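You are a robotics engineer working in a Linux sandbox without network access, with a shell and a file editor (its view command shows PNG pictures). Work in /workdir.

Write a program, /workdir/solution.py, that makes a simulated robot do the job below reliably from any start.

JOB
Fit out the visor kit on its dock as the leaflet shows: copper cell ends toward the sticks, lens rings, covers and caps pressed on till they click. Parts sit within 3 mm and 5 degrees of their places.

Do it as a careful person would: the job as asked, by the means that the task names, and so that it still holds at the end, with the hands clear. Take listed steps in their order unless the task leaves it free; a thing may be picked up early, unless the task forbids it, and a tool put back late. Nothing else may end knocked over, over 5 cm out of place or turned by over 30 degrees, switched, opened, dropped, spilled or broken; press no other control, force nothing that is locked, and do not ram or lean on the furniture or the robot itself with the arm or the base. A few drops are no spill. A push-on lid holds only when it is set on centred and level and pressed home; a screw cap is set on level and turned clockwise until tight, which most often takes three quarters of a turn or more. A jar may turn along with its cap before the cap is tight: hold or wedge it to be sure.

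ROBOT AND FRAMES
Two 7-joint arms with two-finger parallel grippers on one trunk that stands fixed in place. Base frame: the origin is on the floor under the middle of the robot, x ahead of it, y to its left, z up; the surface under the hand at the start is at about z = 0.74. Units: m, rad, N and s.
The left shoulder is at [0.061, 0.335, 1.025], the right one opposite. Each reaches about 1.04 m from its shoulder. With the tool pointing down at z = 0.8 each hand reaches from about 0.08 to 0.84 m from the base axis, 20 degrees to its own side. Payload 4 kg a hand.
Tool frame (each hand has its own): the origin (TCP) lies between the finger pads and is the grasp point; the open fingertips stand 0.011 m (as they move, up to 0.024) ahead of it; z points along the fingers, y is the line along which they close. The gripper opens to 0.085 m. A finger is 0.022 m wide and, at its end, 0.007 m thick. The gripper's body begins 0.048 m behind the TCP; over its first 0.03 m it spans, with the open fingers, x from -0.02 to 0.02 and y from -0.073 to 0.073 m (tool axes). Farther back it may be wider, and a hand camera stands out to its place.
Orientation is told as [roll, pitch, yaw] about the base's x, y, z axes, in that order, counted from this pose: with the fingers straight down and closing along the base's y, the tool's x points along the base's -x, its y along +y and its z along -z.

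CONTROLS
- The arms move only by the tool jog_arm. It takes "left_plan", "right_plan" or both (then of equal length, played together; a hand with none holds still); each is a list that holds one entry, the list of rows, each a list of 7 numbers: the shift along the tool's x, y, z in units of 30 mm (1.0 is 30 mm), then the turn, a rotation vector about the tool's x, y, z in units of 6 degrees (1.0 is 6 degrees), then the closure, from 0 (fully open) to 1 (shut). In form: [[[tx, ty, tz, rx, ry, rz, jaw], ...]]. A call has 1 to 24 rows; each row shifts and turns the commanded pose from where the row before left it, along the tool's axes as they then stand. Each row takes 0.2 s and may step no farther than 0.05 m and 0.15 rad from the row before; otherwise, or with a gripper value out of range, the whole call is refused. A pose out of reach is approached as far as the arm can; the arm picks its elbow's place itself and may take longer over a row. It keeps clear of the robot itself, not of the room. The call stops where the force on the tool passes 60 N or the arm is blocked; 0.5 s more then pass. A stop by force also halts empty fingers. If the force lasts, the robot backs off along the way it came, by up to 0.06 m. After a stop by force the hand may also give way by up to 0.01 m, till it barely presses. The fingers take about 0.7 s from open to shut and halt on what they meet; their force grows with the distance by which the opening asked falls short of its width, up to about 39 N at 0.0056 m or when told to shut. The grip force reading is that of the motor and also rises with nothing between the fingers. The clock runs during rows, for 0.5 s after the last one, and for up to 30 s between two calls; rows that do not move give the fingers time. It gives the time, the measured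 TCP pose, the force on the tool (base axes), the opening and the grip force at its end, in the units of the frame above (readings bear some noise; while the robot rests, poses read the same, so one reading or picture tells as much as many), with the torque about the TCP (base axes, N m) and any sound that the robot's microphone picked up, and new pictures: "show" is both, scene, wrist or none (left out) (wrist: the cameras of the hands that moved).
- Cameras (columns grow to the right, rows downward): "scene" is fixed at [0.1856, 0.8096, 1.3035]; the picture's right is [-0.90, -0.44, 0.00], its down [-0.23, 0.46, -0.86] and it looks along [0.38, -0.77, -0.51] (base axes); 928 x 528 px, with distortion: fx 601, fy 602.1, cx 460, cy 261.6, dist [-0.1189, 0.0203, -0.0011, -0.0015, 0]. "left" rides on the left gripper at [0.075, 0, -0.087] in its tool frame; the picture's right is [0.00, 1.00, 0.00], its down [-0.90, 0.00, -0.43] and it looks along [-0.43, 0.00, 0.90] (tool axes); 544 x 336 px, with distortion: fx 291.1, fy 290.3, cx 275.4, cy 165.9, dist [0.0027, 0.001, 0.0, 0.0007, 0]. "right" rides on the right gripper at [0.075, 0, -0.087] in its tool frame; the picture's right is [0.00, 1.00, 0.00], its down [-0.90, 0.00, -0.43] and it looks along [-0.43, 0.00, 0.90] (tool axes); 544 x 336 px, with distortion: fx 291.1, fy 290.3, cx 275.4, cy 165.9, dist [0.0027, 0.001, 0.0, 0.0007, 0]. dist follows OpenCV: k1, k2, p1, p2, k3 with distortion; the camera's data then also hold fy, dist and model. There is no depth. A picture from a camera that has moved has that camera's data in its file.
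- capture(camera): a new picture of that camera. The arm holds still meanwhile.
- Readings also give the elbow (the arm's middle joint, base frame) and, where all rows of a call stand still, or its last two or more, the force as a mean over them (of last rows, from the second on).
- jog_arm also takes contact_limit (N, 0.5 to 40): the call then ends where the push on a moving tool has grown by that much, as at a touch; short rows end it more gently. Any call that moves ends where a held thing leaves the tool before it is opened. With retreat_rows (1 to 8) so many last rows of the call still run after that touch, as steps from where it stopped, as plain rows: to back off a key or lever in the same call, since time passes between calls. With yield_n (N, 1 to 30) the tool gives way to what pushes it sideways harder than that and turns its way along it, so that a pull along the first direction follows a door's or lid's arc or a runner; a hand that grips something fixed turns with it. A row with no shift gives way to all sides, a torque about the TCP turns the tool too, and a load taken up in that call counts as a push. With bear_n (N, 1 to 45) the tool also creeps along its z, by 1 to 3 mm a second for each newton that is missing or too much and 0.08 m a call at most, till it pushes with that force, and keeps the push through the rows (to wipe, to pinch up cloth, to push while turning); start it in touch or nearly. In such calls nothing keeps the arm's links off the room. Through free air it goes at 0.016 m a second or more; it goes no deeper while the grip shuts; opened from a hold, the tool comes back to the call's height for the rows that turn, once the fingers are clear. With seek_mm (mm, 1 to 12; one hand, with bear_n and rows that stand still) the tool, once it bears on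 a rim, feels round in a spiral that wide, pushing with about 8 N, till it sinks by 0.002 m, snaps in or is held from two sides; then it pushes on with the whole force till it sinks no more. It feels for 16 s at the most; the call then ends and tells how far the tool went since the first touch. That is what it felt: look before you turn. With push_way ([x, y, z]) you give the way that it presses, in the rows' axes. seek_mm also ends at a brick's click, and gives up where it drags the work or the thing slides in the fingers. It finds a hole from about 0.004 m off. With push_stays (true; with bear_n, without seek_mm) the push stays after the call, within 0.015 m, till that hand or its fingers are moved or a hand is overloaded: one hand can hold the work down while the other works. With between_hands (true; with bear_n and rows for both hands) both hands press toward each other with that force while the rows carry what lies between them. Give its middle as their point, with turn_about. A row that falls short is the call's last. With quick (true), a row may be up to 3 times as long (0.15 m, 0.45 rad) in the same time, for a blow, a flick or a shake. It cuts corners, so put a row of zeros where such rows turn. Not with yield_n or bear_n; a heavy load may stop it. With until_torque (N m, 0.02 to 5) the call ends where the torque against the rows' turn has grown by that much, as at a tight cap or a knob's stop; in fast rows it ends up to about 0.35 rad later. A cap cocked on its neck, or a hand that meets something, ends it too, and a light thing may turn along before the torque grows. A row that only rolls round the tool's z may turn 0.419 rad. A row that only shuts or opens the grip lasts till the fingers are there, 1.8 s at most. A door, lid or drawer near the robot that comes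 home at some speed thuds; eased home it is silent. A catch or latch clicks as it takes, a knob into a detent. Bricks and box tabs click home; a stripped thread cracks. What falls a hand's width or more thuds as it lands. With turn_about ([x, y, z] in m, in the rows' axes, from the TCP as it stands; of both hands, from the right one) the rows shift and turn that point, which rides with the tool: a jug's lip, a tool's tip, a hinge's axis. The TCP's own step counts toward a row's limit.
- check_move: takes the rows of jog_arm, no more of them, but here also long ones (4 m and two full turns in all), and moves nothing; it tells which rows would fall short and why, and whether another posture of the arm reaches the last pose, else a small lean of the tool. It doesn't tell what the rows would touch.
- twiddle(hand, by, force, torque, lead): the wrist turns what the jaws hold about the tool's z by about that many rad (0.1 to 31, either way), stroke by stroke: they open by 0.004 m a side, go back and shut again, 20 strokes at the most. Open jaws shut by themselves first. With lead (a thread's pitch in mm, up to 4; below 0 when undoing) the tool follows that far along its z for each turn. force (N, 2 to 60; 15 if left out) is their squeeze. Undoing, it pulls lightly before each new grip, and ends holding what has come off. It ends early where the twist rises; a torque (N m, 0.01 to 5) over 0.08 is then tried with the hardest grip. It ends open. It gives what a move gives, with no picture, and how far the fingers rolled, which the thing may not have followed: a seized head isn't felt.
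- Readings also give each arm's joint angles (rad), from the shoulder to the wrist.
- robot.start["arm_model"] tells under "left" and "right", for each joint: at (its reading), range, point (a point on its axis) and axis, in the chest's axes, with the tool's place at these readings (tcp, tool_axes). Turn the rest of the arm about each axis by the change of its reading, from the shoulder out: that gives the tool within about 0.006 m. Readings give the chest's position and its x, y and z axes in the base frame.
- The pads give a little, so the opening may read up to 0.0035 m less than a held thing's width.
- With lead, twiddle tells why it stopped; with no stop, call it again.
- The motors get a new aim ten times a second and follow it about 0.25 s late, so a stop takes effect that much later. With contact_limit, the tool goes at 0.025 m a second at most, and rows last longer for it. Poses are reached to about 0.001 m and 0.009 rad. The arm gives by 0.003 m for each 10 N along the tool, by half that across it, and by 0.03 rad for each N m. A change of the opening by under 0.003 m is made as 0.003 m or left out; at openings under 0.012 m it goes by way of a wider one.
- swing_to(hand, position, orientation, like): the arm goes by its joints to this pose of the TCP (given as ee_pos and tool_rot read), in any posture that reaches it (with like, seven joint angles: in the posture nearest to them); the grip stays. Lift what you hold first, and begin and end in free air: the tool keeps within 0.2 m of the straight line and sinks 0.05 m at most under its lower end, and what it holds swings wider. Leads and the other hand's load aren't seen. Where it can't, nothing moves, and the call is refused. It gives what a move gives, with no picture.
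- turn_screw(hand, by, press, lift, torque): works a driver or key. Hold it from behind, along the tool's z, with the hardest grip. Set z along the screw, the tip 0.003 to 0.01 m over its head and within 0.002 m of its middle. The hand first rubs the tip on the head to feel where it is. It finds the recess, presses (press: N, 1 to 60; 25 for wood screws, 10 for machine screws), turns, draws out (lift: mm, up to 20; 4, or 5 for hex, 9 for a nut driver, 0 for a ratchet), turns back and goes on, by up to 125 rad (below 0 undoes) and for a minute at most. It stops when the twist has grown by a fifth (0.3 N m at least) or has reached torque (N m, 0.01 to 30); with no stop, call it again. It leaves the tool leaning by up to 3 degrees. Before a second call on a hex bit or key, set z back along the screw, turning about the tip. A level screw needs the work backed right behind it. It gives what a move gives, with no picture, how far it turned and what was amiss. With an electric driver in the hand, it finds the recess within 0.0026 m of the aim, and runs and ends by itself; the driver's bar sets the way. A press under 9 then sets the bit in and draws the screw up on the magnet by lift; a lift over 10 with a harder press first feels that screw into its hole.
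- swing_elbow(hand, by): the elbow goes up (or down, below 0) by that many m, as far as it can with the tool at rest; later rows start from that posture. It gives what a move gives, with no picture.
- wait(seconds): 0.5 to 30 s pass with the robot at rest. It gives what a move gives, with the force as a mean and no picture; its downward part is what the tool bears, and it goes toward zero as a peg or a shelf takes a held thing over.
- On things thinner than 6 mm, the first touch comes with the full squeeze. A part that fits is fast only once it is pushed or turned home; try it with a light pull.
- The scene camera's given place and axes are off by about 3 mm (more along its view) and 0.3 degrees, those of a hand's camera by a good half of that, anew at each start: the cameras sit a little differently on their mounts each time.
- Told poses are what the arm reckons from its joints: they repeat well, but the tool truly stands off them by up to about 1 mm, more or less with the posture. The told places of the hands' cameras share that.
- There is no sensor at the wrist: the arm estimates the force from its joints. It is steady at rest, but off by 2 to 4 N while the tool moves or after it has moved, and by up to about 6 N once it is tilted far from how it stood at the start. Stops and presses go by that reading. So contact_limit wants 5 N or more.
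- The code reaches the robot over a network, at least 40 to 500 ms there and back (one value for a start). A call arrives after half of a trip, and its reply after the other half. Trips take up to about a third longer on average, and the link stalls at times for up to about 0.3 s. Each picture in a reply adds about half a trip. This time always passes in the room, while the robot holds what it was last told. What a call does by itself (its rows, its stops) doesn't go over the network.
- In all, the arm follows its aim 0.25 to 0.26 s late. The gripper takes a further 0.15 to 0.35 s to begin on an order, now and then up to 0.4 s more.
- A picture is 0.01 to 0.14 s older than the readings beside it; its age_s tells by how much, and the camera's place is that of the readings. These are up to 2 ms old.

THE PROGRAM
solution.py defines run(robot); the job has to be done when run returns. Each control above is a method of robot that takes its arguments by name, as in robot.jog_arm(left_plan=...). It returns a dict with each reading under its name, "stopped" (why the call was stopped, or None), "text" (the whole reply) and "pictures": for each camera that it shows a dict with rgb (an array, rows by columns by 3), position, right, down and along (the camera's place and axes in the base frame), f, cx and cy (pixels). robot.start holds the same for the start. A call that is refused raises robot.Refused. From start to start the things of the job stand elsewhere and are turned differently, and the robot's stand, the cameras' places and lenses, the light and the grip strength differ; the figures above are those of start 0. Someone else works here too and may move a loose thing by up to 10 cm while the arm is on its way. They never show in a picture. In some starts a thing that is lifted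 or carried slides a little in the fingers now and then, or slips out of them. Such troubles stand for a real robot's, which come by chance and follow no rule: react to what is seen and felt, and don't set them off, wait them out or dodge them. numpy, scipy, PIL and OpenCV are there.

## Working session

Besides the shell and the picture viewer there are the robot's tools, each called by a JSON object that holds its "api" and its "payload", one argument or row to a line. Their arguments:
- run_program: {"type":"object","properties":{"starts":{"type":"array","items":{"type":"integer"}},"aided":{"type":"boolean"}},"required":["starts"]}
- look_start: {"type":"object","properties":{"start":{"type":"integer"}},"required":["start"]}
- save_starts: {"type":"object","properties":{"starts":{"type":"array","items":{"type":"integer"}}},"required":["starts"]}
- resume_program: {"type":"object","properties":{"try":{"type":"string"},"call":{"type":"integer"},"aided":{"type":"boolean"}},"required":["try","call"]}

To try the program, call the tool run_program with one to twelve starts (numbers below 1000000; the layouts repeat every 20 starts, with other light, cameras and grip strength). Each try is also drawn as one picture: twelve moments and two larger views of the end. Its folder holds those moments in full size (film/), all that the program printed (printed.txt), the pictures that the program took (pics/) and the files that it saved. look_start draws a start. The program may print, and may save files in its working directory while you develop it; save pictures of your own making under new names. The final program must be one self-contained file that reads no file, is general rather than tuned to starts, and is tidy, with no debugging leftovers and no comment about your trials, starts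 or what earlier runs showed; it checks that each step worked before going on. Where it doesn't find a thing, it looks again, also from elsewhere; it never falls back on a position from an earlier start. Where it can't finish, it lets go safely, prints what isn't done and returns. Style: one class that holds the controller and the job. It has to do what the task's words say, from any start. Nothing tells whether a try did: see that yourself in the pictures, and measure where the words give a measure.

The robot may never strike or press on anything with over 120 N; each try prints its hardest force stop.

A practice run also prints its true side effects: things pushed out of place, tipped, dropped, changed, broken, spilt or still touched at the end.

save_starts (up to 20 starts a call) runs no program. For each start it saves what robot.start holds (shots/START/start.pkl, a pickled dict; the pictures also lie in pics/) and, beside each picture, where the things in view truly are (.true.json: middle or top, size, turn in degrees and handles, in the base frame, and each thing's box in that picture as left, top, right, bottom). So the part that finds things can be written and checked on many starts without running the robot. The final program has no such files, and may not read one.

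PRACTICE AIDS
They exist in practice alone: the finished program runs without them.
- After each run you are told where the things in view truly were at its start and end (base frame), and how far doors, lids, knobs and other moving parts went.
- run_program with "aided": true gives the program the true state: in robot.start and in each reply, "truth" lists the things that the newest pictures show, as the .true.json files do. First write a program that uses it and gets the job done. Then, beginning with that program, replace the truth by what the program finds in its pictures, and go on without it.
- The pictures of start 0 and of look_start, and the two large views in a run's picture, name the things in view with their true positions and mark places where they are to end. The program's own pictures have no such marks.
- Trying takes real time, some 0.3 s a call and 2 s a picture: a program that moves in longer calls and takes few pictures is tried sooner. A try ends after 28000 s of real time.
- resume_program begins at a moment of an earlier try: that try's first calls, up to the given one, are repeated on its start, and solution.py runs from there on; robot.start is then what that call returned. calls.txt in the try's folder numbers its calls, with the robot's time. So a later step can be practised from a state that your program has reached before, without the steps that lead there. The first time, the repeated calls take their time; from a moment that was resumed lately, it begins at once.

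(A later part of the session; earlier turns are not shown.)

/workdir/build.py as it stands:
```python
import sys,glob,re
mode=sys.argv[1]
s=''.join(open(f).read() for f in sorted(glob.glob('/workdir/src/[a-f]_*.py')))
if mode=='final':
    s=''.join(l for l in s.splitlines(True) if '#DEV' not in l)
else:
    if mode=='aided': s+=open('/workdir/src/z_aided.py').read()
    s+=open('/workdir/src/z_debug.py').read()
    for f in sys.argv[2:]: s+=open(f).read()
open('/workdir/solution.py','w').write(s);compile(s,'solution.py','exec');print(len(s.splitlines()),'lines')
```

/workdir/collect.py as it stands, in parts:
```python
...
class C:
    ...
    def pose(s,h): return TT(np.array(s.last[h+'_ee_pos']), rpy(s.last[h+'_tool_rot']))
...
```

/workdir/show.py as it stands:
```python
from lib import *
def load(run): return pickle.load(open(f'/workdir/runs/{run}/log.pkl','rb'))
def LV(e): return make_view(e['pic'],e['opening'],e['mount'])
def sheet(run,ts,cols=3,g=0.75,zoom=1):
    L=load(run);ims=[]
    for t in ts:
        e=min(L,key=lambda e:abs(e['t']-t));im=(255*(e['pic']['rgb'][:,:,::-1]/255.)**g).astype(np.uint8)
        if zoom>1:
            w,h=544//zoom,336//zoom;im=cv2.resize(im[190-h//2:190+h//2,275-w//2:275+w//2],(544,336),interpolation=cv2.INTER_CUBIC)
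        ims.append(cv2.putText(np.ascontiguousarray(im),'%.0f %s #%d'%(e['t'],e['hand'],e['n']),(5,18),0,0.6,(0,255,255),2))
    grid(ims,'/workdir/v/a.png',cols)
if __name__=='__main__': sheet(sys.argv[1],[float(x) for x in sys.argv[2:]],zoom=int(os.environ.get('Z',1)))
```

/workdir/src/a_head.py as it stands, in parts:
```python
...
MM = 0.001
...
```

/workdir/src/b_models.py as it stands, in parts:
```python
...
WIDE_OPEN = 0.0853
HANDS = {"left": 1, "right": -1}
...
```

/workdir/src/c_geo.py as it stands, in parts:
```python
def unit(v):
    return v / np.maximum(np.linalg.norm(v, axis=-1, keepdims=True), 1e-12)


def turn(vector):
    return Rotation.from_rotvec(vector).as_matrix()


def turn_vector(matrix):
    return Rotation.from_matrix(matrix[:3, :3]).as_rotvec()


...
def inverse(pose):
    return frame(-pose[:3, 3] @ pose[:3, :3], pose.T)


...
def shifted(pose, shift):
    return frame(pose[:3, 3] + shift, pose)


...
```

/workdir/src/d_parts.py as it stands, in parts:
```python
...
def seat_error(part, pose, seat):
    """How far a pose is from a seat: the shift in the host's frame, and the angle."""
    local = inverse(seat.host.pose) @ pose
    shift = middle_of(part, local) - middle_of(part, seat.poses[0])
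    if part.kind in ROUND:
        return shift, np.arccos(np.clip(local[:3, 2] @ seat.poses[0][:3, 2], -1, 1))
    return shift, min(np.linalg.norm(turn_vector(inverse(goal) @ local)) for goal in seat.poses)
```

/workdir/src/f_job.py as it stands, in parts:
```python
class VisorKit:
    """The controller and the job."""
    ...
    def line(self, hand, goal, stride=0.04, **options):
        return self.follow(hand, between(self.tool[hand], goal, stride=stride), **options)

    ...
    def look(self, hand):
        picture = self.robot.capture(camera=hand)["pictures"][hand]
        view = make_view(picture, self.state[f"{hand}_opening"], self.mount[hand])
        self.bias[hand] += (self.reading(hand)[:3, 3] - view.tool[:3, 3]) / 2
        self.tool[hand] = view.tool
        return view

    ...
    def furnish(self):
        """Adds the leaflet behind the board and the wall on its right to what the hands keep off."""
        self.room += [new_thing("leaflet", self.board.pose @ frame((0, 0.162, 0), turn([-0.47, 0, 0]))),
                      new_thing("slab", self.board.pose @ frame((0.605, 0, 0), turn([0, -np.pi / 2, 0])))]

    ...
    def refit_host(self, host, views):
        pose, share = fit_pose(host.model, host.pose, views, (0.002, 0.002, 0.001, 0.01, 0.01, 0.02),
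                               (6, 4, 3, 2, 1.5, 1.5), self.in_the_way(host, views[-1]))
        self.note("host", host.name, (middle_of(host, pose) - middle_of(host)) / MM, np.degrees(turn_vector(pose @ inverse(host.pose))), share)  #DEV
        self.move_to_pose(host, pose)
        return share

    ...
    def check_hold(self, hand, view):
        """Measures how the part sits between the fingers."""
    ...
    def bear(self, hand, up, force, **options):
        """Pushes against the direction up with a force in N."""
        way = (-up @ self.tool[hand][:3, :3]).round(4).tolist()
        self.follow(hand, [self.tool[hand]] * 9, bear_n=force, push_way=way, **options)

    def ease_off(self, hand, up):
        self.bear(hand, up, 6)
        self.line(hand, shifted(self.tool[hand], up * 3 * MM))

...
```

```bash
cd /workdir && for s in 2 7 12 13 15; do echo == $s; grep -E "TROUBLE|seated|fpress|ftouch" runs/012_start$s/notes.txt | cut -c1-130; done
```

```text
== 2
81 seated visor [ 0.33 -0.14  0.34] 0.0741 0.86 0
127     ftouch [0.07 0.12 1.27] [-0.6, -1.6, 2.2] 0.0337  {}
130     fpress25 [ 2.27  0.52 -0.23] [-4.4, -4.6, 25.4] 0.0347  {}
133     fpress35 [ 2.37  0.82 -0.83] [-5.3, -5.0, 34.5] 0.0333  {'heard': 'snap'}
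142 seated blue ring [-0.13 -0.24 -0.5 ] 0.93 0.92 1
186 seated red ring [ 0.01 -0.1  -0.17] 0.75 0.87 1
228 seated pad [-0.08  0.56  0.13] 0.63 0.76 0
268 seated wand [-0.72 -0.15 -1.64] 1.27 0.79 0
317 seated wand [-0.03 -1.18 -1.61] 4.78 0.72 0
351     ftouch [ 1.24 -0.5   2.55] [-1.5, -1.9, 6.2] 0.0  {}
354     fpress10 [ 1.54 -0.2  -1.05] [-1.6, 0.6, 9.6] 0.0  {}
356     fpress20 [ 1.74 -0.5  -1.35] [-3.9, 1.7, 20.9] 0.0  {}
359     fpress30 [ 0.94 -0.8  -1.65] [-6.2, 3.0, 28.0] 0.0  {}
361     fpress40 [ 1.04 -1.2  -1.75] [-7.8, 5.7, 39.4] 0.0  {}
371 seated cell [ 0.22 -0.16  1.71] 1.41 0.8 0
416     ftouch [-0.22 -0.31  0.9 ] [0.9, -0.9, 2.0] 0.0  {}
418     fpress10 [ 0.58  0.49 -0.4 ] [-1.5, -3.2, 9.9] 0.0  {}
421     fpress20 [ 1.38  1.09 -6.3 ] [-3.2, -3.8, 20.5] 0.0  {}
423     fpress30 [ 2.18  1.29 -6.2 ] [-5.4, -5.3, 29.2] 0.0  {}
426     fpress40 [ 2.58  1.49 -6.3 ] [-7.8, -7.5, 39.2] 0.0  {}
435 seated cell [-0.2  -0.8   0.32] 1.87 0.81 0
478 seated cover [ 0.09  0.34 -0.99] 1.37 0.88 1
528 seated cover [-0.75 -0.21  1.21] 2.75 0.65 1
572 seated cap [-0.41 -0.08 -0.54] 1.68 0.97 1
608 seated cap [ 0.39 -0.25 -0.28] 2.35 0.91 1
651 seated pack [0.32 0.8  0.65] 1.41 0.97 0
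== 7
93 seated visor [0.52 0.14 0.12] 0.38 0.87 0
142 seated blue ring [ 0.02  0.22 -0.22] 0.83 0.96 1
196 seated red ring [ 0.16 -0.    0.27] 0.24 0.89 1
243 seated pad [-0.23  0.08  0.2 ] 1.59 0.61 0
290 seated wand [0.14 0.79 0.31] 1.03 0.76 0
339 seated wand [ 0.43  0.07 -1.02] 0.44 0.87 0
387     ftouch [ 0.38 -0.01  4.39] [1.3, -0.7, 0.9] 0.0 stopped in row 5 (left hand): the force on the tool changed  {'stopped in 
390     fpress10 [ 0.58 -0.31  0.89] [-0.9, 0.7, 8.6] 0.0  {}
392     fpress20 [ 1.38 -1.21 -2.31] [-2.5, 3.3, 20.4] 0.0  {}
395     fpress30 [ 1.98 -1.41 -2.51] [-6.1, 5.6, 29.6] 0.0  {}
398     fpress40 [ 2.38 -1.91 -2.61] [-8.9, 6.9, 39.6] 0.0  {}
409 seated cell [-0.35 -3.32  2.37] 1.78 0.74 0
458     ftouch [-0.01 -0.93  1.83] [-1.1, -1.0, 3.3] 0.0  {}
460     fpress10 [-0.11 -0.93 -3.07] [-1.0, -1.5, 8.6] 0.0  {}
463     fpress20 [-0.11 -0.83 -3.27] [-3.1, -3.0, 19.8] 0.0  {}
466     fpress30 [-0.01 -1.03 -3.97] [-5.9, -5.3, 29.8] 0.0  {}
468     fpress40 [ 0.09 -0.83 -4.17] [-7.5, -6.8, 39.0] 0.0  {}
479 seated cell [ 0.44 -0.05  2.45] 7.53 0.93 0
532 seated cover [1.66 0.43 0.76] 3.73 0.68 1
581 seated cover [ 0.37 -2.22  4.82] 5.17 0.8 1
626 seated cap [-0.22 -0.27 -0.14] 2.5 0.92 1
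681 seated cap [ 0.27 -0.21  0.15] 3.22 0.99 1
722 seated pack [0.07 0.31 0.11] 0.41 0.93 0
== 12
88 seated visor [1.21 0.59 0.13] 0.38 0.88 0
136     ftouch [-0.   -0.13  0.89] [0.6, 0.3, 3.3] 0.0337  {}
139     fpress25 [ 2.6   1.57 -2.81] [-1.4, -0.3, 20.3] 0.0439  {'heard': 'snap'}
147 seated blue ring [ 0.15 -0.05 -0.11] 0.5 0.87 1
194 seated red ring [-0.43  0.34 -2.3 ] 1.41 0.76 1
240 seated pad [-0.03  0.55 -0.56] 0.18 0.72 0
278 seated wand [-0.84 -1.02 -1.37] 1.23 0.8 0
332 seated wand [ 0.25 -0.74 -0.97] 1.38 0.77 0
376     ftouch [ 0.28 -0.09  2.88] [-1.0, 0.7, 7.4] 0.0  {}
379     fpress10 [0.98 0.11 0.18] [-1.0, 0.8, 9.9] 0.0  {}
381     fpress20 [ 1.18 -0.39 -1.32] [-3.7, 0.7, 19.9] 0.0  {}
384     fpress30 [ 1.18 -0.59 -1.52] [-5.5, 2.6, 30.7] 0.0  {}
386     fpress40 [ 1.28 -0.79 -1.62] [-6.8, 4.3, 39.0] 0.0  {}
396 seated cell [-0.25 -0.43  0.17] 1.11 0.79 0
438     ftouch [-0.02 -0.74  1.67] [0.7, 0.2, 4.9] 0.0  {}
441     fpress10 [ 0.88  0.16 -3.93] [0.0, 1.3, 7.9] 0.0  {}
444     fpress20 [ 1.88  0.46 -5.63] [-2.0, -0.1, 19.8] 0.0  {}
446     fpress30 [ 2.48  0.76 -6.03] [-5.5, -2.4, 29.7] 0.0  {}
449     fpress40 [ 2.88  0.66 -5.93] [-8.9, -4.1, 40.8] 0.0  {}
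459 seated cell [ 0.8  -2.83  1.5 ] 1.34 0.86 0
506 seated cover [0.11 0.04 0.61] 1.49 0.93 1
558 seated cover [-0.22 -0.26  0.27] 3.68 0.66 1
604 seated cap [ 0.24 -0.14 -0.34] 2.65 0.93 1
648 seated cap [ 0.49 -0.28 -0.43] 2.52 0.83 1
690 seated pack [0.78 0.68 0.07] 1.0 0.94 0
== 13
56 TROUBLE the fingers missed the visor
91 seated visor [1.1  0.58 0.28] 0.17 0.88 0
133 seated blue ring [ 0.11  0.21 -0.2 ] 0.87 0.86 1
177     ftouch [ 0.   -0.5   2.25] [1.3, -0.2, 3.9] 0.034  {}
180     fpress25 [ 0.2  -0.5   1.15] [-4.5, 4.1, 25.5] 0.032  {'heard': 'snap'}
188 seated red ring [-0.32  0.15 -0.93] 1.8 0.89 1
224 seated pad [ 0.22  0.18 -2.05] 0.77 0.65 0
269 seated wand [ 0.07 -0.49 -0.49] 0.64 0.82 0
309 seated wand [0.02 0.22 0.75] 1.27 0.73 0
350     ftouch [0.51 0.2  1.37] [-0.2, 1.3, 4.5] 0.0  {}
353     fpress10 [ 0.91 -0.    0.87] [-1.1, 1.3, 9.7] 0.0  {}
355     fpress20 [ 0.11 -0.9  -1.43] [-4.4, 2.7, 19.2] 0.0  {}
358     fpress30 [ 0.21 -1.2  -1.53] [-8.4, 4.4, 30.3] 0.0  {}
360     fpress40 [ 0.61 -1.7  -1.73] [-11.7, 6.0, 40.0] 0.0  {}
368 seated cell [-0.75  0.46  2.48] 2.42 0.74 0
404     ftouch [-0.32 -0.38  5.99] [1.2, 0.0, 1.2] 0.0 stopped in row 5 (right hand): the force on the tool changed {'stopped in r
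406     fpress10 [0.08 0.12 5.59] [-0.1, -0.5, 9.5] 0.0  {}
408     fpress20 [ 0.58  0.32 -2.21] [-6.6, -2.3, 19.8] 0.0  {}
411     fpress30 [ 0.68  0.62 -2.31] [-10.9, -4.0, 31.2] 0.0  {}
413     fpress40 [ 0.78  0.82 -2.41] [-12.7, -4.4, 40.1] 0.0  {}
422 seated cell [1.02 0.74 3.35] 6.26 0.75 0
458 seated cover [0.01 0.26 0.31] 1.32 0.93 1
498 seated cover [ 0.24  0.29 -0.12] 0.67 0.92 1
535 seated cap [ 0.05 -0.04 -0.21] 1.58 0.93 1
571 seated cap [-0.03 -0.43  1.2 ] 0.51 1.0 1
602 seated pack [-0.37  0.13  0.26] 0.35 0.88 0
== 15
80 seated visor [-0.69  0.48  0.08] 0.61 0.81 0
121 seated blue ring [-0.09  0.09 -0.4 ] 0.31 0.96 1
161 seated red ring [ 0.26  0.04 -0.14] 0.54 0.91 1
203 seated pad [-0.44  0.77 -0.29] 2.16 0.64 0
242 seated wand [ 0.23 -0.25 -0.57] 0.97 0.81 0
283 seated wand [ 0.13  0.05 -0.49] 1.81 0.74 0
322     ftouch [0.83 0.03 1.91] [-0.4, 1.0, 4.0] 0.0  {}
324     fpress10 [ 2.13 -0.07 -2.69] [-1.7, 0.8, 9.8] 0.0  {}
326     fpress20 [ 2.33 -1.67 -4.49] [-8.0, 1.3, 19.5] 0.0  {}
329     fpress30 [ 2.43 -1.77 -4.69] [-10.7, 2.6, 28.3] 0.0  {}
331     fpress40 [ 2.53 -2.07 -4.79] [-14.0, 4.4, 38.6] 0.0  {}
340 seated cell [ 0.67 -1.95  2.51] 1.98 0.78 0
377     ftouch [0.33 1.09 3.81] [0.7, -0.5, 0.9] 0.0 stopped in row 5 (right hand): the force on the tool changed {'stopped in row
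379     fpress10 [0.53 0.99 2.01] [-1.1, 0.1, 9.3] 0.0  {}
382     fpress20 [ 1.03  1.19 -2.19] [-3.7, -1.5, 20.8] 0.0  {}
384     fpress30 [ 1.43  1.39 -2.49] [-5.2, -2.9, 29.1] 0.0  {}
386     fpress40 [ 1.73  1.79 -2.69] [-7.3, -4.4, 39.4] 0.0  {}
395 seated cell [0.63 0.81 3.35] 0.41 0.65 0
437     ftouch [0.56 0.23 1.89] [-0.3, 1.7, 5.1] 0.0  {}
439     fpress25 [ 2.06  0.03 -0.01] [-5.4, 3.6, 26.0] 0.0  {}
442     fpress35 [ 2.26 -0.27 -0.21] [-8.2, 5.1, 34.5] 0.0  {}
444     fpress45 [ 2.26 -0.67 -0.51] [-11.3, 6.6, 44.5] 0.0  {}
452 seated cover [ 0.32 -1.74  2.83] 3.18 0.74 0
494 seated cover [-0.05  0.2  -0.14] 0.88 1.0 1
534 seated cap [-0.07 -0.12 -0.02] 2.45 1.0 1
578 seated cap [ 0.01 -0.23 -0.07] 2.33 1.0 1
612 seated pack [0.44 0.24 0.26] 0.31 0.98 0
```

```bash
cd /workdir && awk '$1>=243 && $1<=270' runs/012_start9/notes.txt | cut -c1-170; echo; awk '$1>=356 && $1<=403' runs/012_start14/notes.txt | cut -c1-170 | head -20;  awk '$1>=429 && $1<=482' runs/012_start14/notes.txt | cut -c1-170; grep -n "left the tool" -B3 -A6 runs/012_start17/texts.txt | cut -c1-260
```

```text
243 gripped 0.0148 [1.2, -0.3, 4.0] [0.52 0.07 0.61]
250 hold [ 0.72 -0.09  0.07] [ 0.1  -0.04  0.5 ] 0.36
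250 hold [-0.19 -0.42  0.26] [-0.21 -0.56 -0.54] 0.5
250 host visor [ 0.71  0.06 -0.22] [0.28 0.27 0.07] 0.79
252 hold [ 0.01 -0.13  0.21] [-0.06 -0.13  0.13] 0.49
252 host visor [ 0.02  0.11 -0.24] [0.1  0.19 0.07] 0.78
256     touch [-0.13 -1.02 10.42] [-0.2, 0.4, 3.6] 0.0156 stopped in row 6 (right hand): the force on the tool changed {'stopped in row 6 (right hand)': "the force on the
258     press8 [-0.13 -0.42  9.42] [-1.0, -0.3, 7.1] 0.0156  {}
262     eased [-0.63 -0.82 11.52] [0.4, 2.1, 1.1] 0.0156  {}
270 host visor [-0.57  0.77  0.05] [ 0.85 -0.06 -0.01] 0.9
270 seated pad [ 0.43 -2.14  4.53] 6.73 0.78 0
270 plan wand left 0.66 0.014 True 1.64

356 gripped 0.0139 [-0.9, -3.0, 0.8] [-0.05 -0.59  0.58]
363 hold [-0.46  0.03  0.02] [ 0.    0.57 -0.02] 0.95
363 hold [ 0.08  0.07 -0.14] [0.02 0.4  0.36] 0.91
363 host wand [-0.74  0.56 -0.34] [0.14 0.03 0.15] 0.84
365 hold [ 0.26  0.01 -0.37] [0.   0.36 0.01] 0.76
365 host wand [-0.11  0.13  0.11] [ 0.07  0.06 -0.04] 0.82
369     touch [ 0.52 -0.16  7.56] [-1.6, -2.0, 3.8] 0.0139 stopped in row 8 (left hand): the force on the tool changed  {'stopped in row 8 (left hand)': "the force on the
371     press8 [ 0.72 -0.26  7.16] [-1.1, -2.3, 7.5] 0.0139  {}
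375     eased [ 0.02 -0.06  7.86] [-1.1, -2.5, 1.0] 0.0139  {}
383     ftouch [-0.31 -0.03  0.99] [-0.7, -0.8, 4.7] 0.0  {}
385     fpress10 [ 0.89 -0.33  0.29] [-1.6, -0.1, 9.5] 0.0  {}
388     fpress20 [ 1.09 -0.43 -0.11] [-5.1, 0.8, 20.5] 0.0  {}
391     fpress30 [ 1.59 -0.23 -0.41] [-7.9, 1.6, 29.6] 0.0  {}
393     fpress40 [ 2.99 -1.13 -2.31] [-7.3, 0.1, 35.4] 0.0  {}
403 host wand [0.64 0.37 0.2 ] [ 0.21 -0.19  0.06] 0.85
403 seated cell [-0.02 -0.8   1.03] 1.74 0.81 0
403 TROUBLE no grip on the cell
403 TROUBLE no grip on the cell
403 TROUBLE no grip on the cell
403 TROUBLE no grip on the cell
429 gripped 0.0647 [-0.5, -2.2, 5.1] [0.72 1.06 2.31]
440 hold [-1.08  0.01 -0.18] [ 0.31 -0.08 -0.78] 0.85
440 hold [ 0.26  0.02 -0.3 ] [ 0.27 -0.16 -0.47] 0.85
440 host wand [-0.06 -0.15 -0.2 ] [ 0.32 -0.39 -0.11] 0.82
442 hold [-0.04 -0.11 -0.01] [ 0.15 -0.04  0.36] 0.88
442 host wand [-0.02 -0.07  0.04] [-0.02 -0.09 -0.02] 0.78
445     touch [0.35 0.26 0.47] [-1.3, -1.7, 6.5] 0.0647  {}
448     press12 [0.55 0.16 0.27] [-2.2, -1.4, 11.9] 0.0647  {}
450     press22 [ 1.95 -0.24 -1.93] [-2.6, -0.1, 21.7] 0.0644  {}
453     press32 [ 2.65 -0.34 -2.63] [-5.1, 0.4, 31.9] 0.0644  {}
457     eased [-0.05  0.06 -0.83] [0.0, -0.9, 1.6] 0.0644  {}
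465     ftouch [0.19 0.17 1.48] [-0.9, -0.6, 5.3] 0.0  {}
468     fpress25 [ 2.39 -0.03 -1.02] [-5.3, 1.9, 25.5] 0.0  {}
470     fpress35 [ 2.89 -0.23 -1.22] [-8.2, 2.2, 36.2] 0.0  {}
473     fpress45 [ 2.79 -0.33 -1.42] [-10.7, 3.4, 45.2] 0.0  {}
482 host wand [ 0.03 -1.14  0.58] [-0.09  0.04  0.17] 0.84
482 seated cover [ 0.5  -0.13  2.69] 1.69 0.88 0
482 plan cover right 0.79 0.014 True 3.77
62-t: 63.2
63-# 32 jog_arm {'left_plan': 6} [('l', [0.6284, 0.1912, 0.8897], [0.1, -0.2, 0.1], 0.0229)] 
64-t: 64.9
65:stopped in row 5 (left hand): the held thing left the tool; the commanded pose is now the measured one
66-# 33 jog_arm {'left_plan': 1} [('l', [0.6281, 0.1908, 0.8897], [-0.6, -0.4, -0.1], 0.046)] 
67-t: 66.5
68-# 34 jog_arm {'left_plan': 4} [('l', [0.6282, 0.1911, 0.9355], [-0.7, 0.0, -2.1], 0.046)] 
69-t: 68.2
70-# 35 capture {'camera': 'left'} [] 
71-taken
```

```bash
cd /workdir && cat > e2.py <<'E'
from show import *
L=load('012_start9');print(L[-1]['truth'][3])
for s in (2,7,9,12,13,14,15,17):
    L=load(f'012_start{s}');print('==',s);last={}
    for e in L:
        T=e['truth'] or []
        W=[t for t in T if t['name']=='control wand']
        for w in W:
            R=turn([0,0,np.radians(w['yaw'])]);key=np.sign(w['centre'][1]-0)
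            out=[]
            for t in T:
                if t['name'] in('battery cell','cell cover'):
                    d=R.T@(np.array(t['centre'])-w['centre'])/MM
                    if abs(d[0])<10 and abs(d[1]+28)<15 and d[2]<25: out.append((t['name'][-5:],np.round(d+[0,28,w['size'][2]*500],1).tolist(),t['tilt']))
            k=tuple(np.round(w['centre'][:2],1))
            if out and not e['hold'] and (k not in last or len(out)!=len(last[k]) or np.abs(np.array([o[1] for o in out])-[o[1] for o in last[k]]).max()>0.7):
                print('%.0f'%e['t'],np.round(w['centre'],3),w['tilt'],out);last[k]=out
E
python3 e2.py
```

```text
{'name': 'power pack', 'centre': [0.479, -0.094, 0.785], 'size': [0.07, 0.02, 0.048], 'yaw': 177.0, 'tilt': 2, 'foot_top_z': [0.759, 0.81]}
== 2
369 [0.36 0.   0.77] 2 [(' cell', [0.5, -0.1, 18.5], 2)]
433 [0.62 0.02 0.78] 2 [(' cell', [-0.0, -1.1, 18.5], 7)]
433 [0.36 0.   0.77] 2 [(' cell', [0.5, -1.1, 18.5], 2)]
477 [0.62 0.02 0.78] 2 [(' cell', [-1.0, -1.0, 18.5], 7), ('cover', [0.0, -0.1, 25.5], 2)]
477 [0.36 0.   0.77] 2 [(' cell', [0.0, -0.1, 18.5], 2)]
526 [0.36 0.   0.77] 2 [(' cell', [0.0, -0.1, 18.5], 2), ('cover', [0.0, -0.1, 25.5], 2)]
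570 [ 0.36 -0.    0.77] 2 [(' cell', [-0.0, -1.1, 18.5], 2), ('cover', [0.0, -0.1, 25.5], 2)]
== 7
407 [0.63 0.02 0.78] 1 [(' cell', [0.6, -0.4, 18.5], 12)]
477 [0.63 0.02 0.78] 1 [(' cell', [0.4, -1.4, 18.5], 12)]
477 [ 0.37 -0.02  0.78] 1 [(' cell', [0.7, 0.6, 22.5], 12)]
530 [0.63 0.02 0.78] 1 [(' cell', [0.9, -1.4, 18.5], 12), ('cover', [0.1, -0.3, 25.5], 1)]
579 [0.63 0.02 0.78] 1 [(' cell', [1.1, -0.4, 18.5], 12), ('cover', [0.2, 0.7, 25.5], 1)]
579 [ 0.37 -0.02  0.78] 1 [(' cell', [0.2, 0.7, 19.5], 9), ('cover', [0.2, 0.7, 25.5], 1)]
589 [ 0.37 -0.02  0.78] 1 [('cover', [0.2, 0.7, 25.5], 1)]
720 [0.63 0.02 0.78] 1 [(' cell', [0.4, -1.4, 18.5], 12), ('cover', [-0.4, -0.3, 25.5], 1)]
720 [ 0.37 -0.02  0.78] 1 [('cover', [-0.4, -0.3, 25.5], 1)]
== 9
431 [ 0.35 -0.04  0.77] 2 [(' cell', [0.5, -1.0, 18.5], 2)]
499 [ 0.61 -0.05  0.78] 2 [(' cell', [0.4, 2.0, 18.5], 3)]
499 [ 0.35 -0.03  0.77] 2 [(' cell', [0.6, -2.0, 18.5], 2)]
552 [ 0.61 -0.05  0.78] 2 [(' cell', [0.4, 1.0, 18.5], 3)]
552 [ 0.35 -0.03  0.77] 2 [(' cell', [0.5, -1.0, 18.5], 2), ('cover', [-0.5, -0.1, 25.5], 2)]
599 [ 0.61 -0.05  0.78] 2 [(' cell', [-0.1, 1.0, 18.5], 3), ('cover', [-1.0, -0.1, 25.5], 2)]
== 12
395 [ 0.36 -0.04  0.77] 2 [(' cell', [-0.6, 0.8, 18.5], 0)]
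457 [ 0.61 -0.07  0.78] 2 [(' cell', [0.5, -1.1, 18.5], 1)]
505 [ 0.36 -0.04  0.77] 2 [(' cell', [-0.6, 0.8, 18.5], 0), ('cover', [0.4, -0.1, 25.5], 2)]
556 [ 0.61 -0.07  0.78] 2 [(' cell', [0.5, -1.1, 18.5], 1), ('cover', [0.4, -0.1, 26.5], 2)]
556 [ 0.36 -0.04  0.77] 2 [(' cell', [0.4, 0.9, 18.5], 0), ('cover', [0.4, -0.1, 25.5], 2)]
602 [ 0.36 -0.04  0.77] 2 [(' cell', [-0.6, 0.8, 18.5], 0), ('cover', [0.4, 0.9, 25.5], 2)]
647 [ 0.61 -0.07  0.78] 2 [(' cell', [0.0, -1.1, 18.5], 1), ('cover', [-0.1, 0.9, 26.5], 2)]
647 [ 0.36 -0.04  0.77] 2 [(' cell', [0.3, 1.9, 18.5], 0), ('cover', [0.4, 0.9, 25.5], 2)]
689 [ 0.61 -0.07  0.78] 2 [(' cell', [0.6, -2.1, 19.5], 1), ('cover', [0.4, -0.1, 26.5], 2)]
689 [ 0.36 -0.04  0.77] 2 [(' cell', [0.4, 0.9, 18.5], 0), ('cover', [0.4, -0.1, 25.5], 2)]
== 13
367 [0.63 0.12 0.78] 0 [(' cell', [0.5, -0.0, 19.5], 1)]
420 [ 0.63 -0.14  0.78] 0 [(' cell', [-0.5, 1.0, 19.5], 12)]
457 [ 0.63 -0.14  0.78] 0 [(' cell', [-1.5, 1.0, 19.5], 12)]
457 [0.63 0.12 0.78] 0 [(' cell', [0.5, -1.0, 19.5], 1), ('cover', [0.5, -0.0, 26.5], 0)]
496 [ 0.63 -0.14  0.78] 0 [(' cell', [-1.0, 1.0, 19.5], 12), ('cover', [-0.0, -0.0, 26.5], 0)]
496 [0.63 0.12 0.78] 0 [(' cell', [0.5, -0.0, 19.5], 1), ('cover', [0.5, -0.0, 26.5], 0)]
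533 [0.63 0.12 0.78] 0 [(' cell', [-0.5, 0.0, 19.5], 1), ('cover', [-0.5, 0.0, 26.5], 0)]
== 14
401 [0.58 0.17 0.78] 2 [(' cell', [0.1, 0.2, 18.5], 2)]
480 [0.58 0.17 0.78] 2 [(' cell', [-0.5, 1.0, 18.5], 2), ('cover', [-0.0, -1.2, 26.5], 2)]
527 [ 0.42 -0.03  0.77] 2 [('cover', [0.8, -0.6, 24.5], 2)]
617 [0.58 0.17 0.78] 2 [(' cell', [0.5, 0.8, 18.5], 2), ('cover', [0.3, -0.6, 26.5], 2)]
== 15
338 [0.51 0.09 0.78] 3 [(' cell', [-0.7, 0.7, 20.5], 21)]
394 [ 0.48 -0.17  0.78] 3 [(' cell', [-0.4, -1.3, 20.5], 116)]
450 [ 0.48 -0.17  0.78] 3 [(' cell', [0.6, -1.1, 20.5], 116)]
450 [0.51 0.09 0.78] 3 [(' cell', [-0.7, 0.7, 20.5], 22), ('cover', [-0.2, -3.3, 30.5], 1)]
492 [ 0.48 -0.17  0.78] 3 [(' cell', [0.4, -0.2, 20.5], 116), ('cover', [0.3, 0.8, 27.5], 3)]
533 [0.51 0.09 0.78] 3 [(' cell', [-0.7, 0.7, 20.5], 22), ('cover', [-0.3, -2.3, 30.5], 1)]
577 [ 0.48 -0.17  0.78] 3 [(' cell', [0.1, -1.3, 20.5], 116), ('cover', [-0.2, 0.7, 27.5], 3)]
== 17
448 [ 0.57 -0.04  0.78] 0 [(' cell', [-0.0, 1.0, 19.5], 6)]
534 [ 0.57 -0.04  0.78] 0 [(' cell', [-0.0, 1.0, 19.5], 6), ('cover', [-0.0, 0.0, 26.5], 0)]
588 [0.57 0.22 0.78] 0 [('cover', [0.5, 0.0, 26.5], 0)]
685 [0.57 0.22 0.78] 0 [('cover', [-1.0, 0.0, 26.5], 0)]
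685 [ 0.57 -0.04  0.78] 0 [(' cell', [-0.0, 1.0, 19.5], 6), ('cover', [-1.0, 0.0, 26.5], 0)]
```

```bash
cd /workdir && awk '$1>=499 && $1<=529' runs/012_start14/notes.txt | cut -c1-130; echo; awk '$1>=395 && $1<=494' runs/012_start15/notes.txt | cut -c1-130; echo;  awk '$1>=532 && $1<=581' runs/012_start7/notes.txt | cut -c1-130; grep -h snap runs/012*/notes.txt runs/010*/notes.txt | awk '{print $2}' | sort | uniq -c
```

```text
499 gripped 0.0275 [1.2, 1.6, 1.0] [0.14 0.1  0.37]
507 hold [ 1.21  0.06 -0.46] [ 0.02 -0.32 -0.08] 0.76
507 hold [ 0.2  -0.03 -0.29] [ 0.05 -0.59  0.23] 0.77
507 host wand [-0.69  0.08  0.55] [-0.24 -0.17 -0.18] 0.78
509 hold [ 0.04 -0.01 -0.62] [ 0.04 -1.6  -0.21] 0.7
509 host wand [-0.12  0.03  0.1 ] [0.02 0.13 0.01] 0.8
513     touch [-0.12  0.48 -0.67] [-1.5, -1.0, 4.2] 0.0275  {}
515     press12 [ 0.38  0.58 -1.37] [-3.1, -1.4, 11.7] 0.0275  {}
518     press22 [ 0.08  0.48 -1.97] [-5.0, -3.9, 22.3] 0.0275  {'heard': 'snap'}
521     eased [ 0.38  0.58 -0.57] [0.1, -0.7, 1.8] 0.0275  {}
529 host wand [-0.84  1.05  0.28] [ 0.45  0.19 -0.38] 0.85
529 seated cover [-0.79  0.07  0.7 ] 2.73 0.7 1
529 plan cap left 0.0463 0.014 True 0.0004

395 host wand [-0.31 -0.42 -0.05] [-0.31  0.68  0.03] 0.81
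395 seated cell [0.63 0.81 3.35] 0.41 0.65 0
395 plan cover left 0.54 0.014 True 0.0003
404 found cover [ 0.35 -0.96 -1.67] 5.68 0 0.74
411 gripped 0.0275 [0.8, -0.3, 1.2] [-0.4  -0.89 -0.06]
416 hold [-1.5  -0.14  0.01] [ 0.02 -0.13 -0.64] 0.72
416 hold [-0.06 -0.07  0.16] [ 0.08 -0.13  0.48] 0.71
416 host wand [-0.02 -0.23 -0.03] [0.31 0.01 0.09] 0.79
417 hold [ 0.04  0.2  -0.13] [0.12 0.08 0.4 ] 0.7
417 host wand [0.06 0.15 0.5 ] [ 0.24  0.22 -0.07] 0.77
420     touch [ 0.09 -0.39  0.81] [0.3, 0.9, 8.9] 0.0275  {}
422     press12 [ 1.09 -0.99  0.01] [-0.4, 1.7, 12.6] 0.0275  {}
425     press22 [ 1.29 -1.09 -0.09] [-4.2, 2.6, 21.4] 0.0275  {}
427     press32 [ 1.59 -1.19 -0.49] [-7.3, 4.5, 31.6] 0.0275  {}
430     eased [ 0.39 -0.79  1.61] [1.2, 0.9, 2.6] 0.0275  {}
437     ftouch [0.56 0.23 1.89] [-0.3, 1.7, 5.1] 0.0  {}
439     fpress25 [ 2.06  0.03 -0.01] [-5.4, 3.6, 26.0] 0.0  {}
442     fpress35 [ 2.26 -0.27 -0.21] [-8.2, 5.1, 34.5] 0.0  {}
444     fpress45 [ 2.26 -0.67 -0.51] [-11.3, 6.6, 44.5] 0.0  {}
452 host wand [ 1.   -1.06 -0.54] [-0.06 -0.11 -0.07] 0.94
452 seated cover [ 0.32 -1.74  2.83] 3.18 0.74 0
452 plan cover right 0.44 0.014 True 0.0002
459 found cover [-0.69 -0.32 -1.24] 3.11 0 0.84
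466 gripped 0.0275 [0.9, -0.6, 0.5] [-0.13  1.09  0.01]
471 hold [-0.86 -0.05 -0.03] [0.02 1.17 0.13] 0.98
471 hold [ 0.05 -0.07 -0.24] [0.05 0.37 0.36] 0.88
471 host wand [ 0.57  0.16 -0.4 ] [-0.23  0.14  0.04] 0.81
472 hold [-0.03  0.13  0.04] [ 0.04  0.13 -0.17] 0.9
472 host wand [ 0.07 -0.28  0.44] [-0.22 -0.04  0.07] 0.84
475     touch [-0.18  0.39 -0.16] [-0.1, -1.8, 4.6] 0.0275  {}
478     press12 [ 0.22  0.49 -0.46] [-2.2, -2.7, 12.5] 0.0275  {}
480     press22 [ 0.82  0.69 -0.86] [-4.5, -3.4, 21.8] 0.0275  {}
482     press32 [ 0.72  0.69 -2.16] [-8.5, -3.8, 31.6] 0.0275  {'heard': 'snap'}
486     eased [-0.48 -0.01 -1.86] [0.6, -0.9, -0.2] 0.0275  {}
494 host wand [ 0.33  0.1  -0.07] [-0.07  0.12 -0.17] 0.86
494 seated cover [-0.05  0.2  -0.14] 0.88 1.0 1
494 plan cap left 0.42 0.014 True 10.0

532 host wand [ 0.95 -1.   -0.65] [-0.34 -0.23 -0.88] 0.85
532 seated cover [1.66 0.43 0.76] 3.73 0.68 1
532 plan cover right 0.98 0.014 True 10.45
542 found cover [-0.16  0.86 -0.46] 0.0004 0 0.86
550 gripped 0.0277 [0.9, -1.1, -0.7] [-1.72 -0.12  0.11]
557 hold [ 0.77 -0.01 -0.48] [-0.02 -1.   -0.1 ] 1.0
557 hold [ 0.12  0.   -0.12] [-0.04 -0.18 -0.02] 0.95
557 host wand [ 0.31 -0.49 -0.12] [-0.19  0.03  0.05] 0.84
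559 hold [-0.03 -0.    0.02] [ 0.03  0.14 -0.01] 0.93
559 host wand [0.12 0.05 0.09] [-0.04  0.02 -0.16] 0.83
563     touch [-0.38  0.83 -0.21] [-0.7, 0.2, 4.0] 0.0277  {}
566     press12 [-0.48  1.03 -3.51] [-2.6, -2.7, 11.7] 0.0277  {}
568     press22 [-0.48  0.53 -4.91] [-6.3, -5.5, 21.5] 0.0277  {'heard': 'snap'}
572     eased [-0.68  0.83 -4.21] [0.1, -0.6, -0.5] 0.0277  {}
581 host wand [-0.8   0.28 -0.08] [-0.12 -0.12 -0.6 ] 0.85
581 seated cover [ 0.37 -2.22  4.82] 5.17 0.8 1
581 plan cap left 0.0302 0.014 True 0.0043
      3 fpress25
      3 fpress35
      3 press12
      1 press15
     24 press22
      2 press25
     13 press32
      2 press35
      1 touch
```

```bash
cd /workdir && Z=2 python3 show.py 012_start15 412 414 450 452 492 494 && cp v/a.png v/b.png && Z=2 python3 show.py 012_start14 401 403 440 442 480 482
```

```text
(no output)
```

View /workdir/v/b.png

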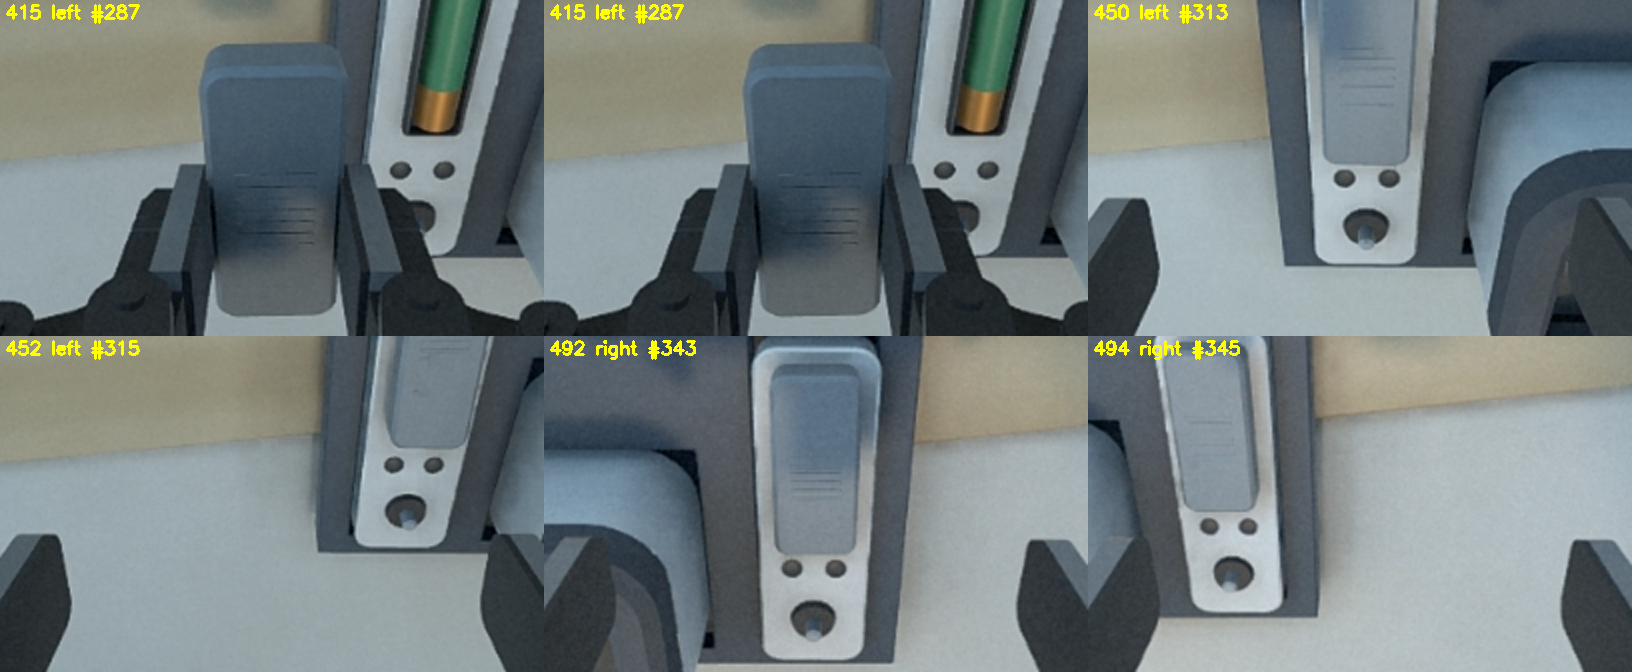

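View /workdir/v/a.png

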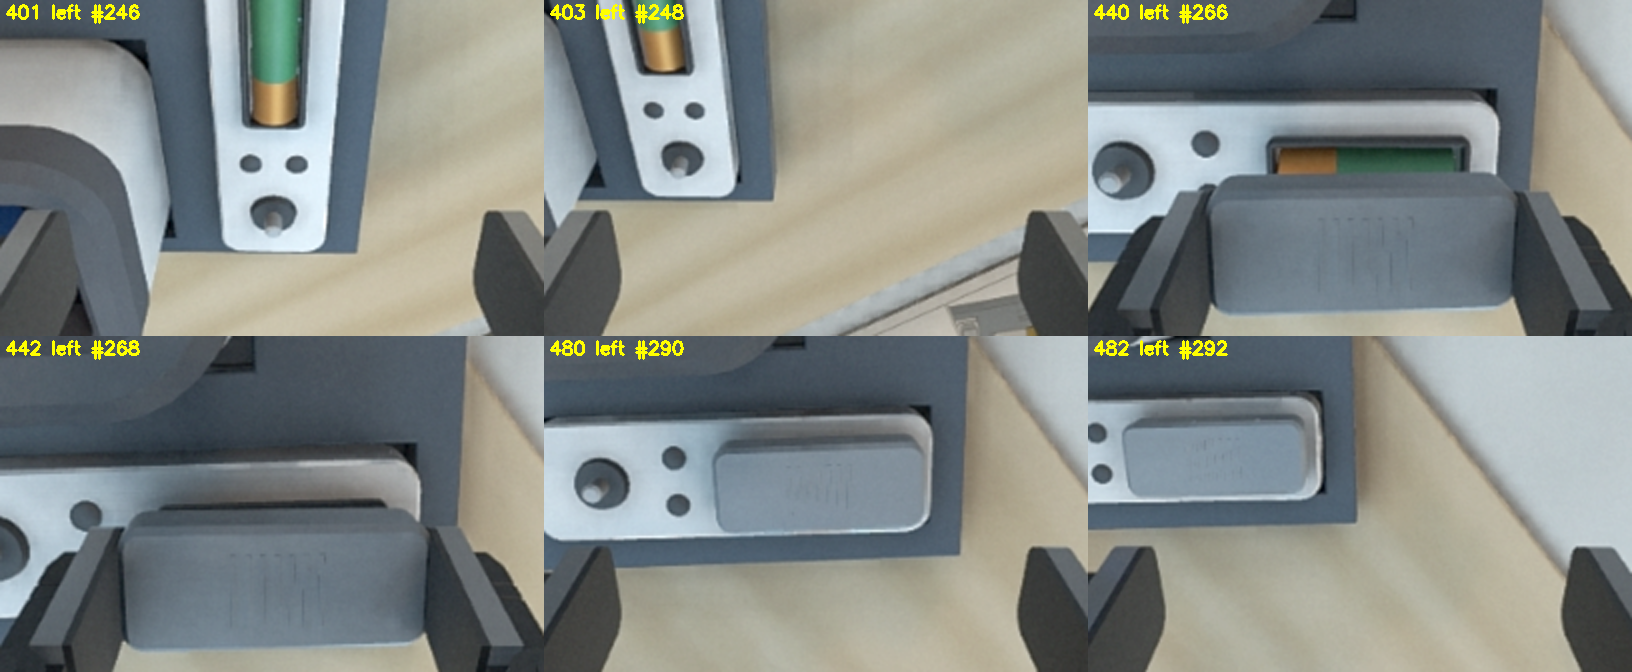

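```bash
cd /workdir && grep -n -i "heard" runs/012_start14/texts.txt; awk '/^# 268 /,/^# 292 /' runs/012_start14/texts.txt | cut -c1-250 | grep -v "^t:"; ls runs/012_start14; cat runs/012_start14/printed.txt | tail -5
```

```text
155:heard: snap
237:heard: snap
630:heard: snap
690:heard: snap
749:heard: snap
# 268 capture {'camera': 'left'} [] 
taken
# 269 jog_arm {'left_plan': 1} [('l', [0.5583, 0.1897, 0.8157], [-1.6, -2.5, 0.6], 0.0647)] 
# 270 jog_arm {'left_plan': 7, 'contact_limit': 8} [('l', [0.5592, 0.1898, 0.8059], [-1.3, -1.7, 6.5], 0.0647)] 
# 271 jog_arm {'left_plan': 9, 'bear_n': 12, 'push_way': [-0.1866, -0.0084, 0.9824]} [('l', [0.5594, 0.1897, 0.8057], [-2.2, -1.4, 11.9], 0.0647)] 
# 272 jog_arm {'left_plan': 9, 'bear_n': 22, 'push_way': [-0.1885, -0.0114, 0.982]} [('l', [0.5608, 0.1893, 0.8035], [-2.6, -0.1, 21.7], 0.0644)] 
# 273 jog_arm {'left_plan': 9, 'bear_n': 32, 'push_way': [-0.1886, -0.0113, 0.982]} [('l', [0.5615, 0.1892, 0.8028], [-5.1, 0.4, 31.9], 0.0644)] 
# 274 jog_arm {'left_plan': 9, 'bear_n': 6, 'push_way': [-0.1756, -0.0242, 0.9842]} [('l', [0.5599, 0.1895, 0.804], [0.4, -1.5, 6.3], 0.0644)] 
# 275 jog_arm {'left_plan': 1} [('l', [0.5588, 0.1896, 0.8046], [0.0, -0.9, 1.6], 0.0644)] 
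# 276 jog_arm {'left_plan': 1} [('l', [0.5588, 0.1896, 0.8046], [-0.1, -1.2, 1.1], 0.0705)] 
# 277 jog_arm {'left_plan': 3} [('l', [0.5566, 0.1897, 0.8498], [-0.6, -1.3, -0.1], 0.0705)] 
# 278 jog_arm {'left_plan': 1} [('l', [0.5579, 0.1911, 0.8505], [-0.3, -2.0, -0.1], 0.0705)] 
# 279 jog_arm {'left_plan': 1} [('l', [0.558, 0.1911, 0.8506], [-0.2, -2.1, 0.0], 0.0)] 
# 280 jog_arm {'left_plan': 1} [('l', [0.5588, 0.1911, 0.8333], [0.0, -1.6, 1.2], 0.0)] 
# 281 jog_arm {'left_plan': 5, 'contact_limit': 8} [('l', [0.5596, 0.1912, 0.8227], [-0.9, -0.6, 5.3], 0.0)] 
# 282 jog_arm {'left_plan': 9, 'bear_n': 25, 'push_way': [-0.1784, -0.0098, 0.9839]} [('l', [0.5618, 0.191, 0.8202], [-5.3, 1.9, 25.5], 0.0)] 
# 283 jog_arm {'left_plan': 9, 'bear_n': 35, 'push_way': [-0.1665, -0.0039, 0.986]} [('l', [0.5623, 0.1908, 0.82], [-8.2, 2.2, 36.2], 0.0)] 
# 284 jog_arm {'left_plan': 9, 'bear_n': 45, 'push_way': [-0.1645, -0.0029, 0.9864]} [('l', [0.5622, 0.1907, 0.8198], [-10.7, 3.4, 45.2], 0.0)] 
# 285 jog_arm {'left_plan': 9, 'bear_n': 6, 'push_way': [-0.1596, -0.0029, 0.9872]} [('l', [0.5615, 0.1911, 0.8215], [0.7, -1.7, 6.5], 0.0)] 
# 286 jog_arm {'left_plan': 1} [('l', [0.5602, 0.1908, 0.823], [0.3, -0.6, 4.3], 0.0)] 
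# 287 jog_arm {'left_plan': 1} [('l', [0.5577, 0.1915, 0.8613], [-0.5, -0.6, -0.6], 0.0)] 
# 288 jog_arm {'left_plan': 1} [('l', [0.5578, 0.191, 0.8618], [0.1, -1.8, -0.1], 0.0853)] 
# 289 jog_arm {'left_plan': 1} [('l', [0.5585, 0.1896, 0.865], [-1.1, -0.7, 0.6], 0.0853)] 
# 290 capture {'camera': 'left'} [] 
taken
# 291 jog_arm {'left_plan': 3} [('l', [0.5157, 0.2241, 0.8957], [1.5, -0.4, 0.5], 0.0853)] 
# 292 capture {'camera': 'left'} [] 
calls.txt
film
film.png
log.pkl
notes.txt
pics
printed.txt
solution.py
texts.txt
real 737 cpu 19
```

```bash
cd /workdir && cat > resume.py <<'E'
"""python3 resume.py RUN n  -> writes src/r_state.py: restore(kit) with the state logged at capture call n"""
import sys,pickle,numpy as np
run,n=sys.argv[1],int(sys.argv[2])
L=pickle.load(open(f'/workdir/runs/{run}/log.pkl','rb'))
e=[e for e in L if e['n']==n][0]
mounts={h:[x for x in L if x['hand']==h][-1]['mount'].tolist() for h in('left','right')}
things=[(a,b.tolist()) for a,b in e['things']]
hold=e['hold'] and (e['hand'],e['hold'][0],e['hold'][1].tolist(),e['opening'])
open('/workdir/src/r_state.py','w').write(f'''
def restore(k):
    mounts={mounts};things={things};hold={hold}
    k.mount={{h:np.array(m) for h,m in mounts.items()}}
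    free=[k.board,k.dock,*k.parts]
    for name,p in things:
        t=[t for t in free if t.name==name and t.pose is None][0];t.pose=np.array(p)
    k.furnish()
    for h in HANDS: k.jaws[h]=WIDE_OPEN
    if hold:
        part=[t for t in free if t.name==hold[1] and t.pose is None][0]
        k.hold=Record(hand=hold[0],part=part,pose=np.array(hold[2]),width=round(hold[3],3));k.jaws[hold[0]]=0
        part.pose=k.tool[hold[0]]@k.hold.pose
    for seat in k.seats:
        for part in k.parts:
            if part.name==seat.name and not part.seat and not(k.hold and part is k.hold.part) and np.linalg.norm(seat_error(part,part.pose,seat)[0])<0.007:
                part.seat,seat.part,seat.done=seat,part,True
''')
E
python3 resume.py 012_start14 268
cat > x2.py <<'E'
def exp(self):
    restore(self);hand='left';hold=self.hold;part=hold.part
    seat=min([s for s in self.seats if s.name=='cover'],key=lambda s:np.linalg.norm(s.host.pose[:3,3]-self.tool[hand][:3,3]))
    v=self.look(hand);self.check_hold(hand,v);self.refit_host(seat.host,[v])
    local=min(seat.poses,key=lambda p:np.linalg.norm(turn_vector(inverse(seat.host.pose@p)@self.tool[hand]@hold.pose)))
    up=seat.host.pose[:3,2];tool=seat.host.pose@local@inverse(hold.pose)
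    rad=unit((tool[:3,3]-(0.06,0.33,0))*(1,1,0))
    self.line(hand, shifted(tool, up * 0.01))
    self.line(hand, shifted(tool, -up * 0.002), stride=0.002, contact_limit=8)
    self.report(hand, tool, "touch")
    for f in (12,22,32,38):
        self.bear(hand,unit(up+rad*0.12),f);self.report(hand,tool,f'press{f}')
        self.note(self.state[hand+'_ft_torque'],np.degrees(turn_vector(self.tool[hand]@inverse(tool))))
        v=self.look(hand);self.note([(t['name'],t['centre'],t['tilt'],t['foot_top_z']) for t in v.truth if t['name'] in('cell cover','control wand','battery cell') and np.linalg.norm(t['centre']-tool[:3,3])<.08])
        if self.clicks: break
    self.ease_off(hand,up);self.report(hand,tool,'eased')
VisorKit.run=exp
E
python3 build.py debug src/r_state.py x2.py; head -5 runs/012_start14/calls.txt; sed -n 268,270p runs/012_start14/calls.txt | cut -c1-200
```

```text
1009 lines
1 7.7 s swing_to
2 15.7 s swing_to
3 16.7 s jog_arm
4 20.2 s jog_arm
5 20.5 s capture
268 442.0 s capture
269 443.2 s jog_arm
270 445.4 s jog_arm
```

{"api": "resume_program", "payload": {
  "try": "012_start14",
  "call": 268,
  "aided": true
}}

```text
start 14: the program ran to its end; ended at 462 s after 13 calls; force stops 0; side effects: dock wand0 is still touched; dock cover0 is still touched; picture: runs/013_start14/film.png
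truly, at the start (base frame, m): charging dock middle [0.502, 0.069, 0.76], turned -128.0 degrees; trial visor middle [0.732, 0.127, 0.777], turned -90.0 degrees; face pad middle [0.732, -0.088, 0.762], turned -90.0 degrees; power pack middle [0.693, -0.3, 0.773], turned -145.0 degrees; control wand middle [0.581, 0.309, 0.764], turned -106.0 degrees; battery cell middle [0.588, 0.38, 0.756], turned 100.0 degrees; control wand middle [0.565, -0.2, 0.764], turned -86.0 degrees; battery cell middle [0.786, -0.296, 0.756], turned -178.0 degrees; blue lens ring middle [0.685, -0.228, 0.756], turned -90.0 degrees; cell cover middle [0.675, 0.398, 0.753], turned 107.0 degrees; stick cap middle [0.499, 0.388, 0.756], turned -103.0 degrees; red lens ring middle [0.763, 0.294, 0.756], turned -83.0 degrees; cell cover middle [0.548, -0.337, 0.755], turned -115.0 degrees; stick cap middle [0.539, -0.252, 0.756], turned 130.0 degrees; visor kit board middle [0.64, 0.022, 0.75], turned -90.0 degrees
truly, at the end (base frame, m): charging dock middle [0.503, 0.069, 0.76], turned -128.0 degrees; trial visor middle [0.519, 0.056, 0.791], turned -127.0 degrees; face pad middle [0.518, 0.057, 0.821], turned -127.0 degrees; power pack middle [0.693, -0.3, 0.773], turned -145.0 degrees; control wand middle [0.581, 0.172, 0.78], turned -128.0 degrees; control wand middle [0.423, -0.034, 0.774], turned -127.0 degrees; blue lens ring middle [0.539, 0.08, 0.819], turned -129.0 degrees; cell cover middle [0.558, 0.19, 0.792], turned -129.0 degrees; stick cap middle [0.5, 0.388, 0.756], turned -103.0 degrees; red lens ring middle [0.5, 0.03, 0.817], turned 108.0 degrees; cell cover middle [0.548, -0.337, 0.755], turned -115.0 degrees; stick cap middle [0.539, -0.252, 0.756], turned 130.0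 degrees; visor kit board middle [0.64, 0.022, 0.75], turned -90.0 degrees; visor kit leaflet middle [0.919, 0.058, 0.873], turned -89.0 degrees
real 73 cpu 1
```

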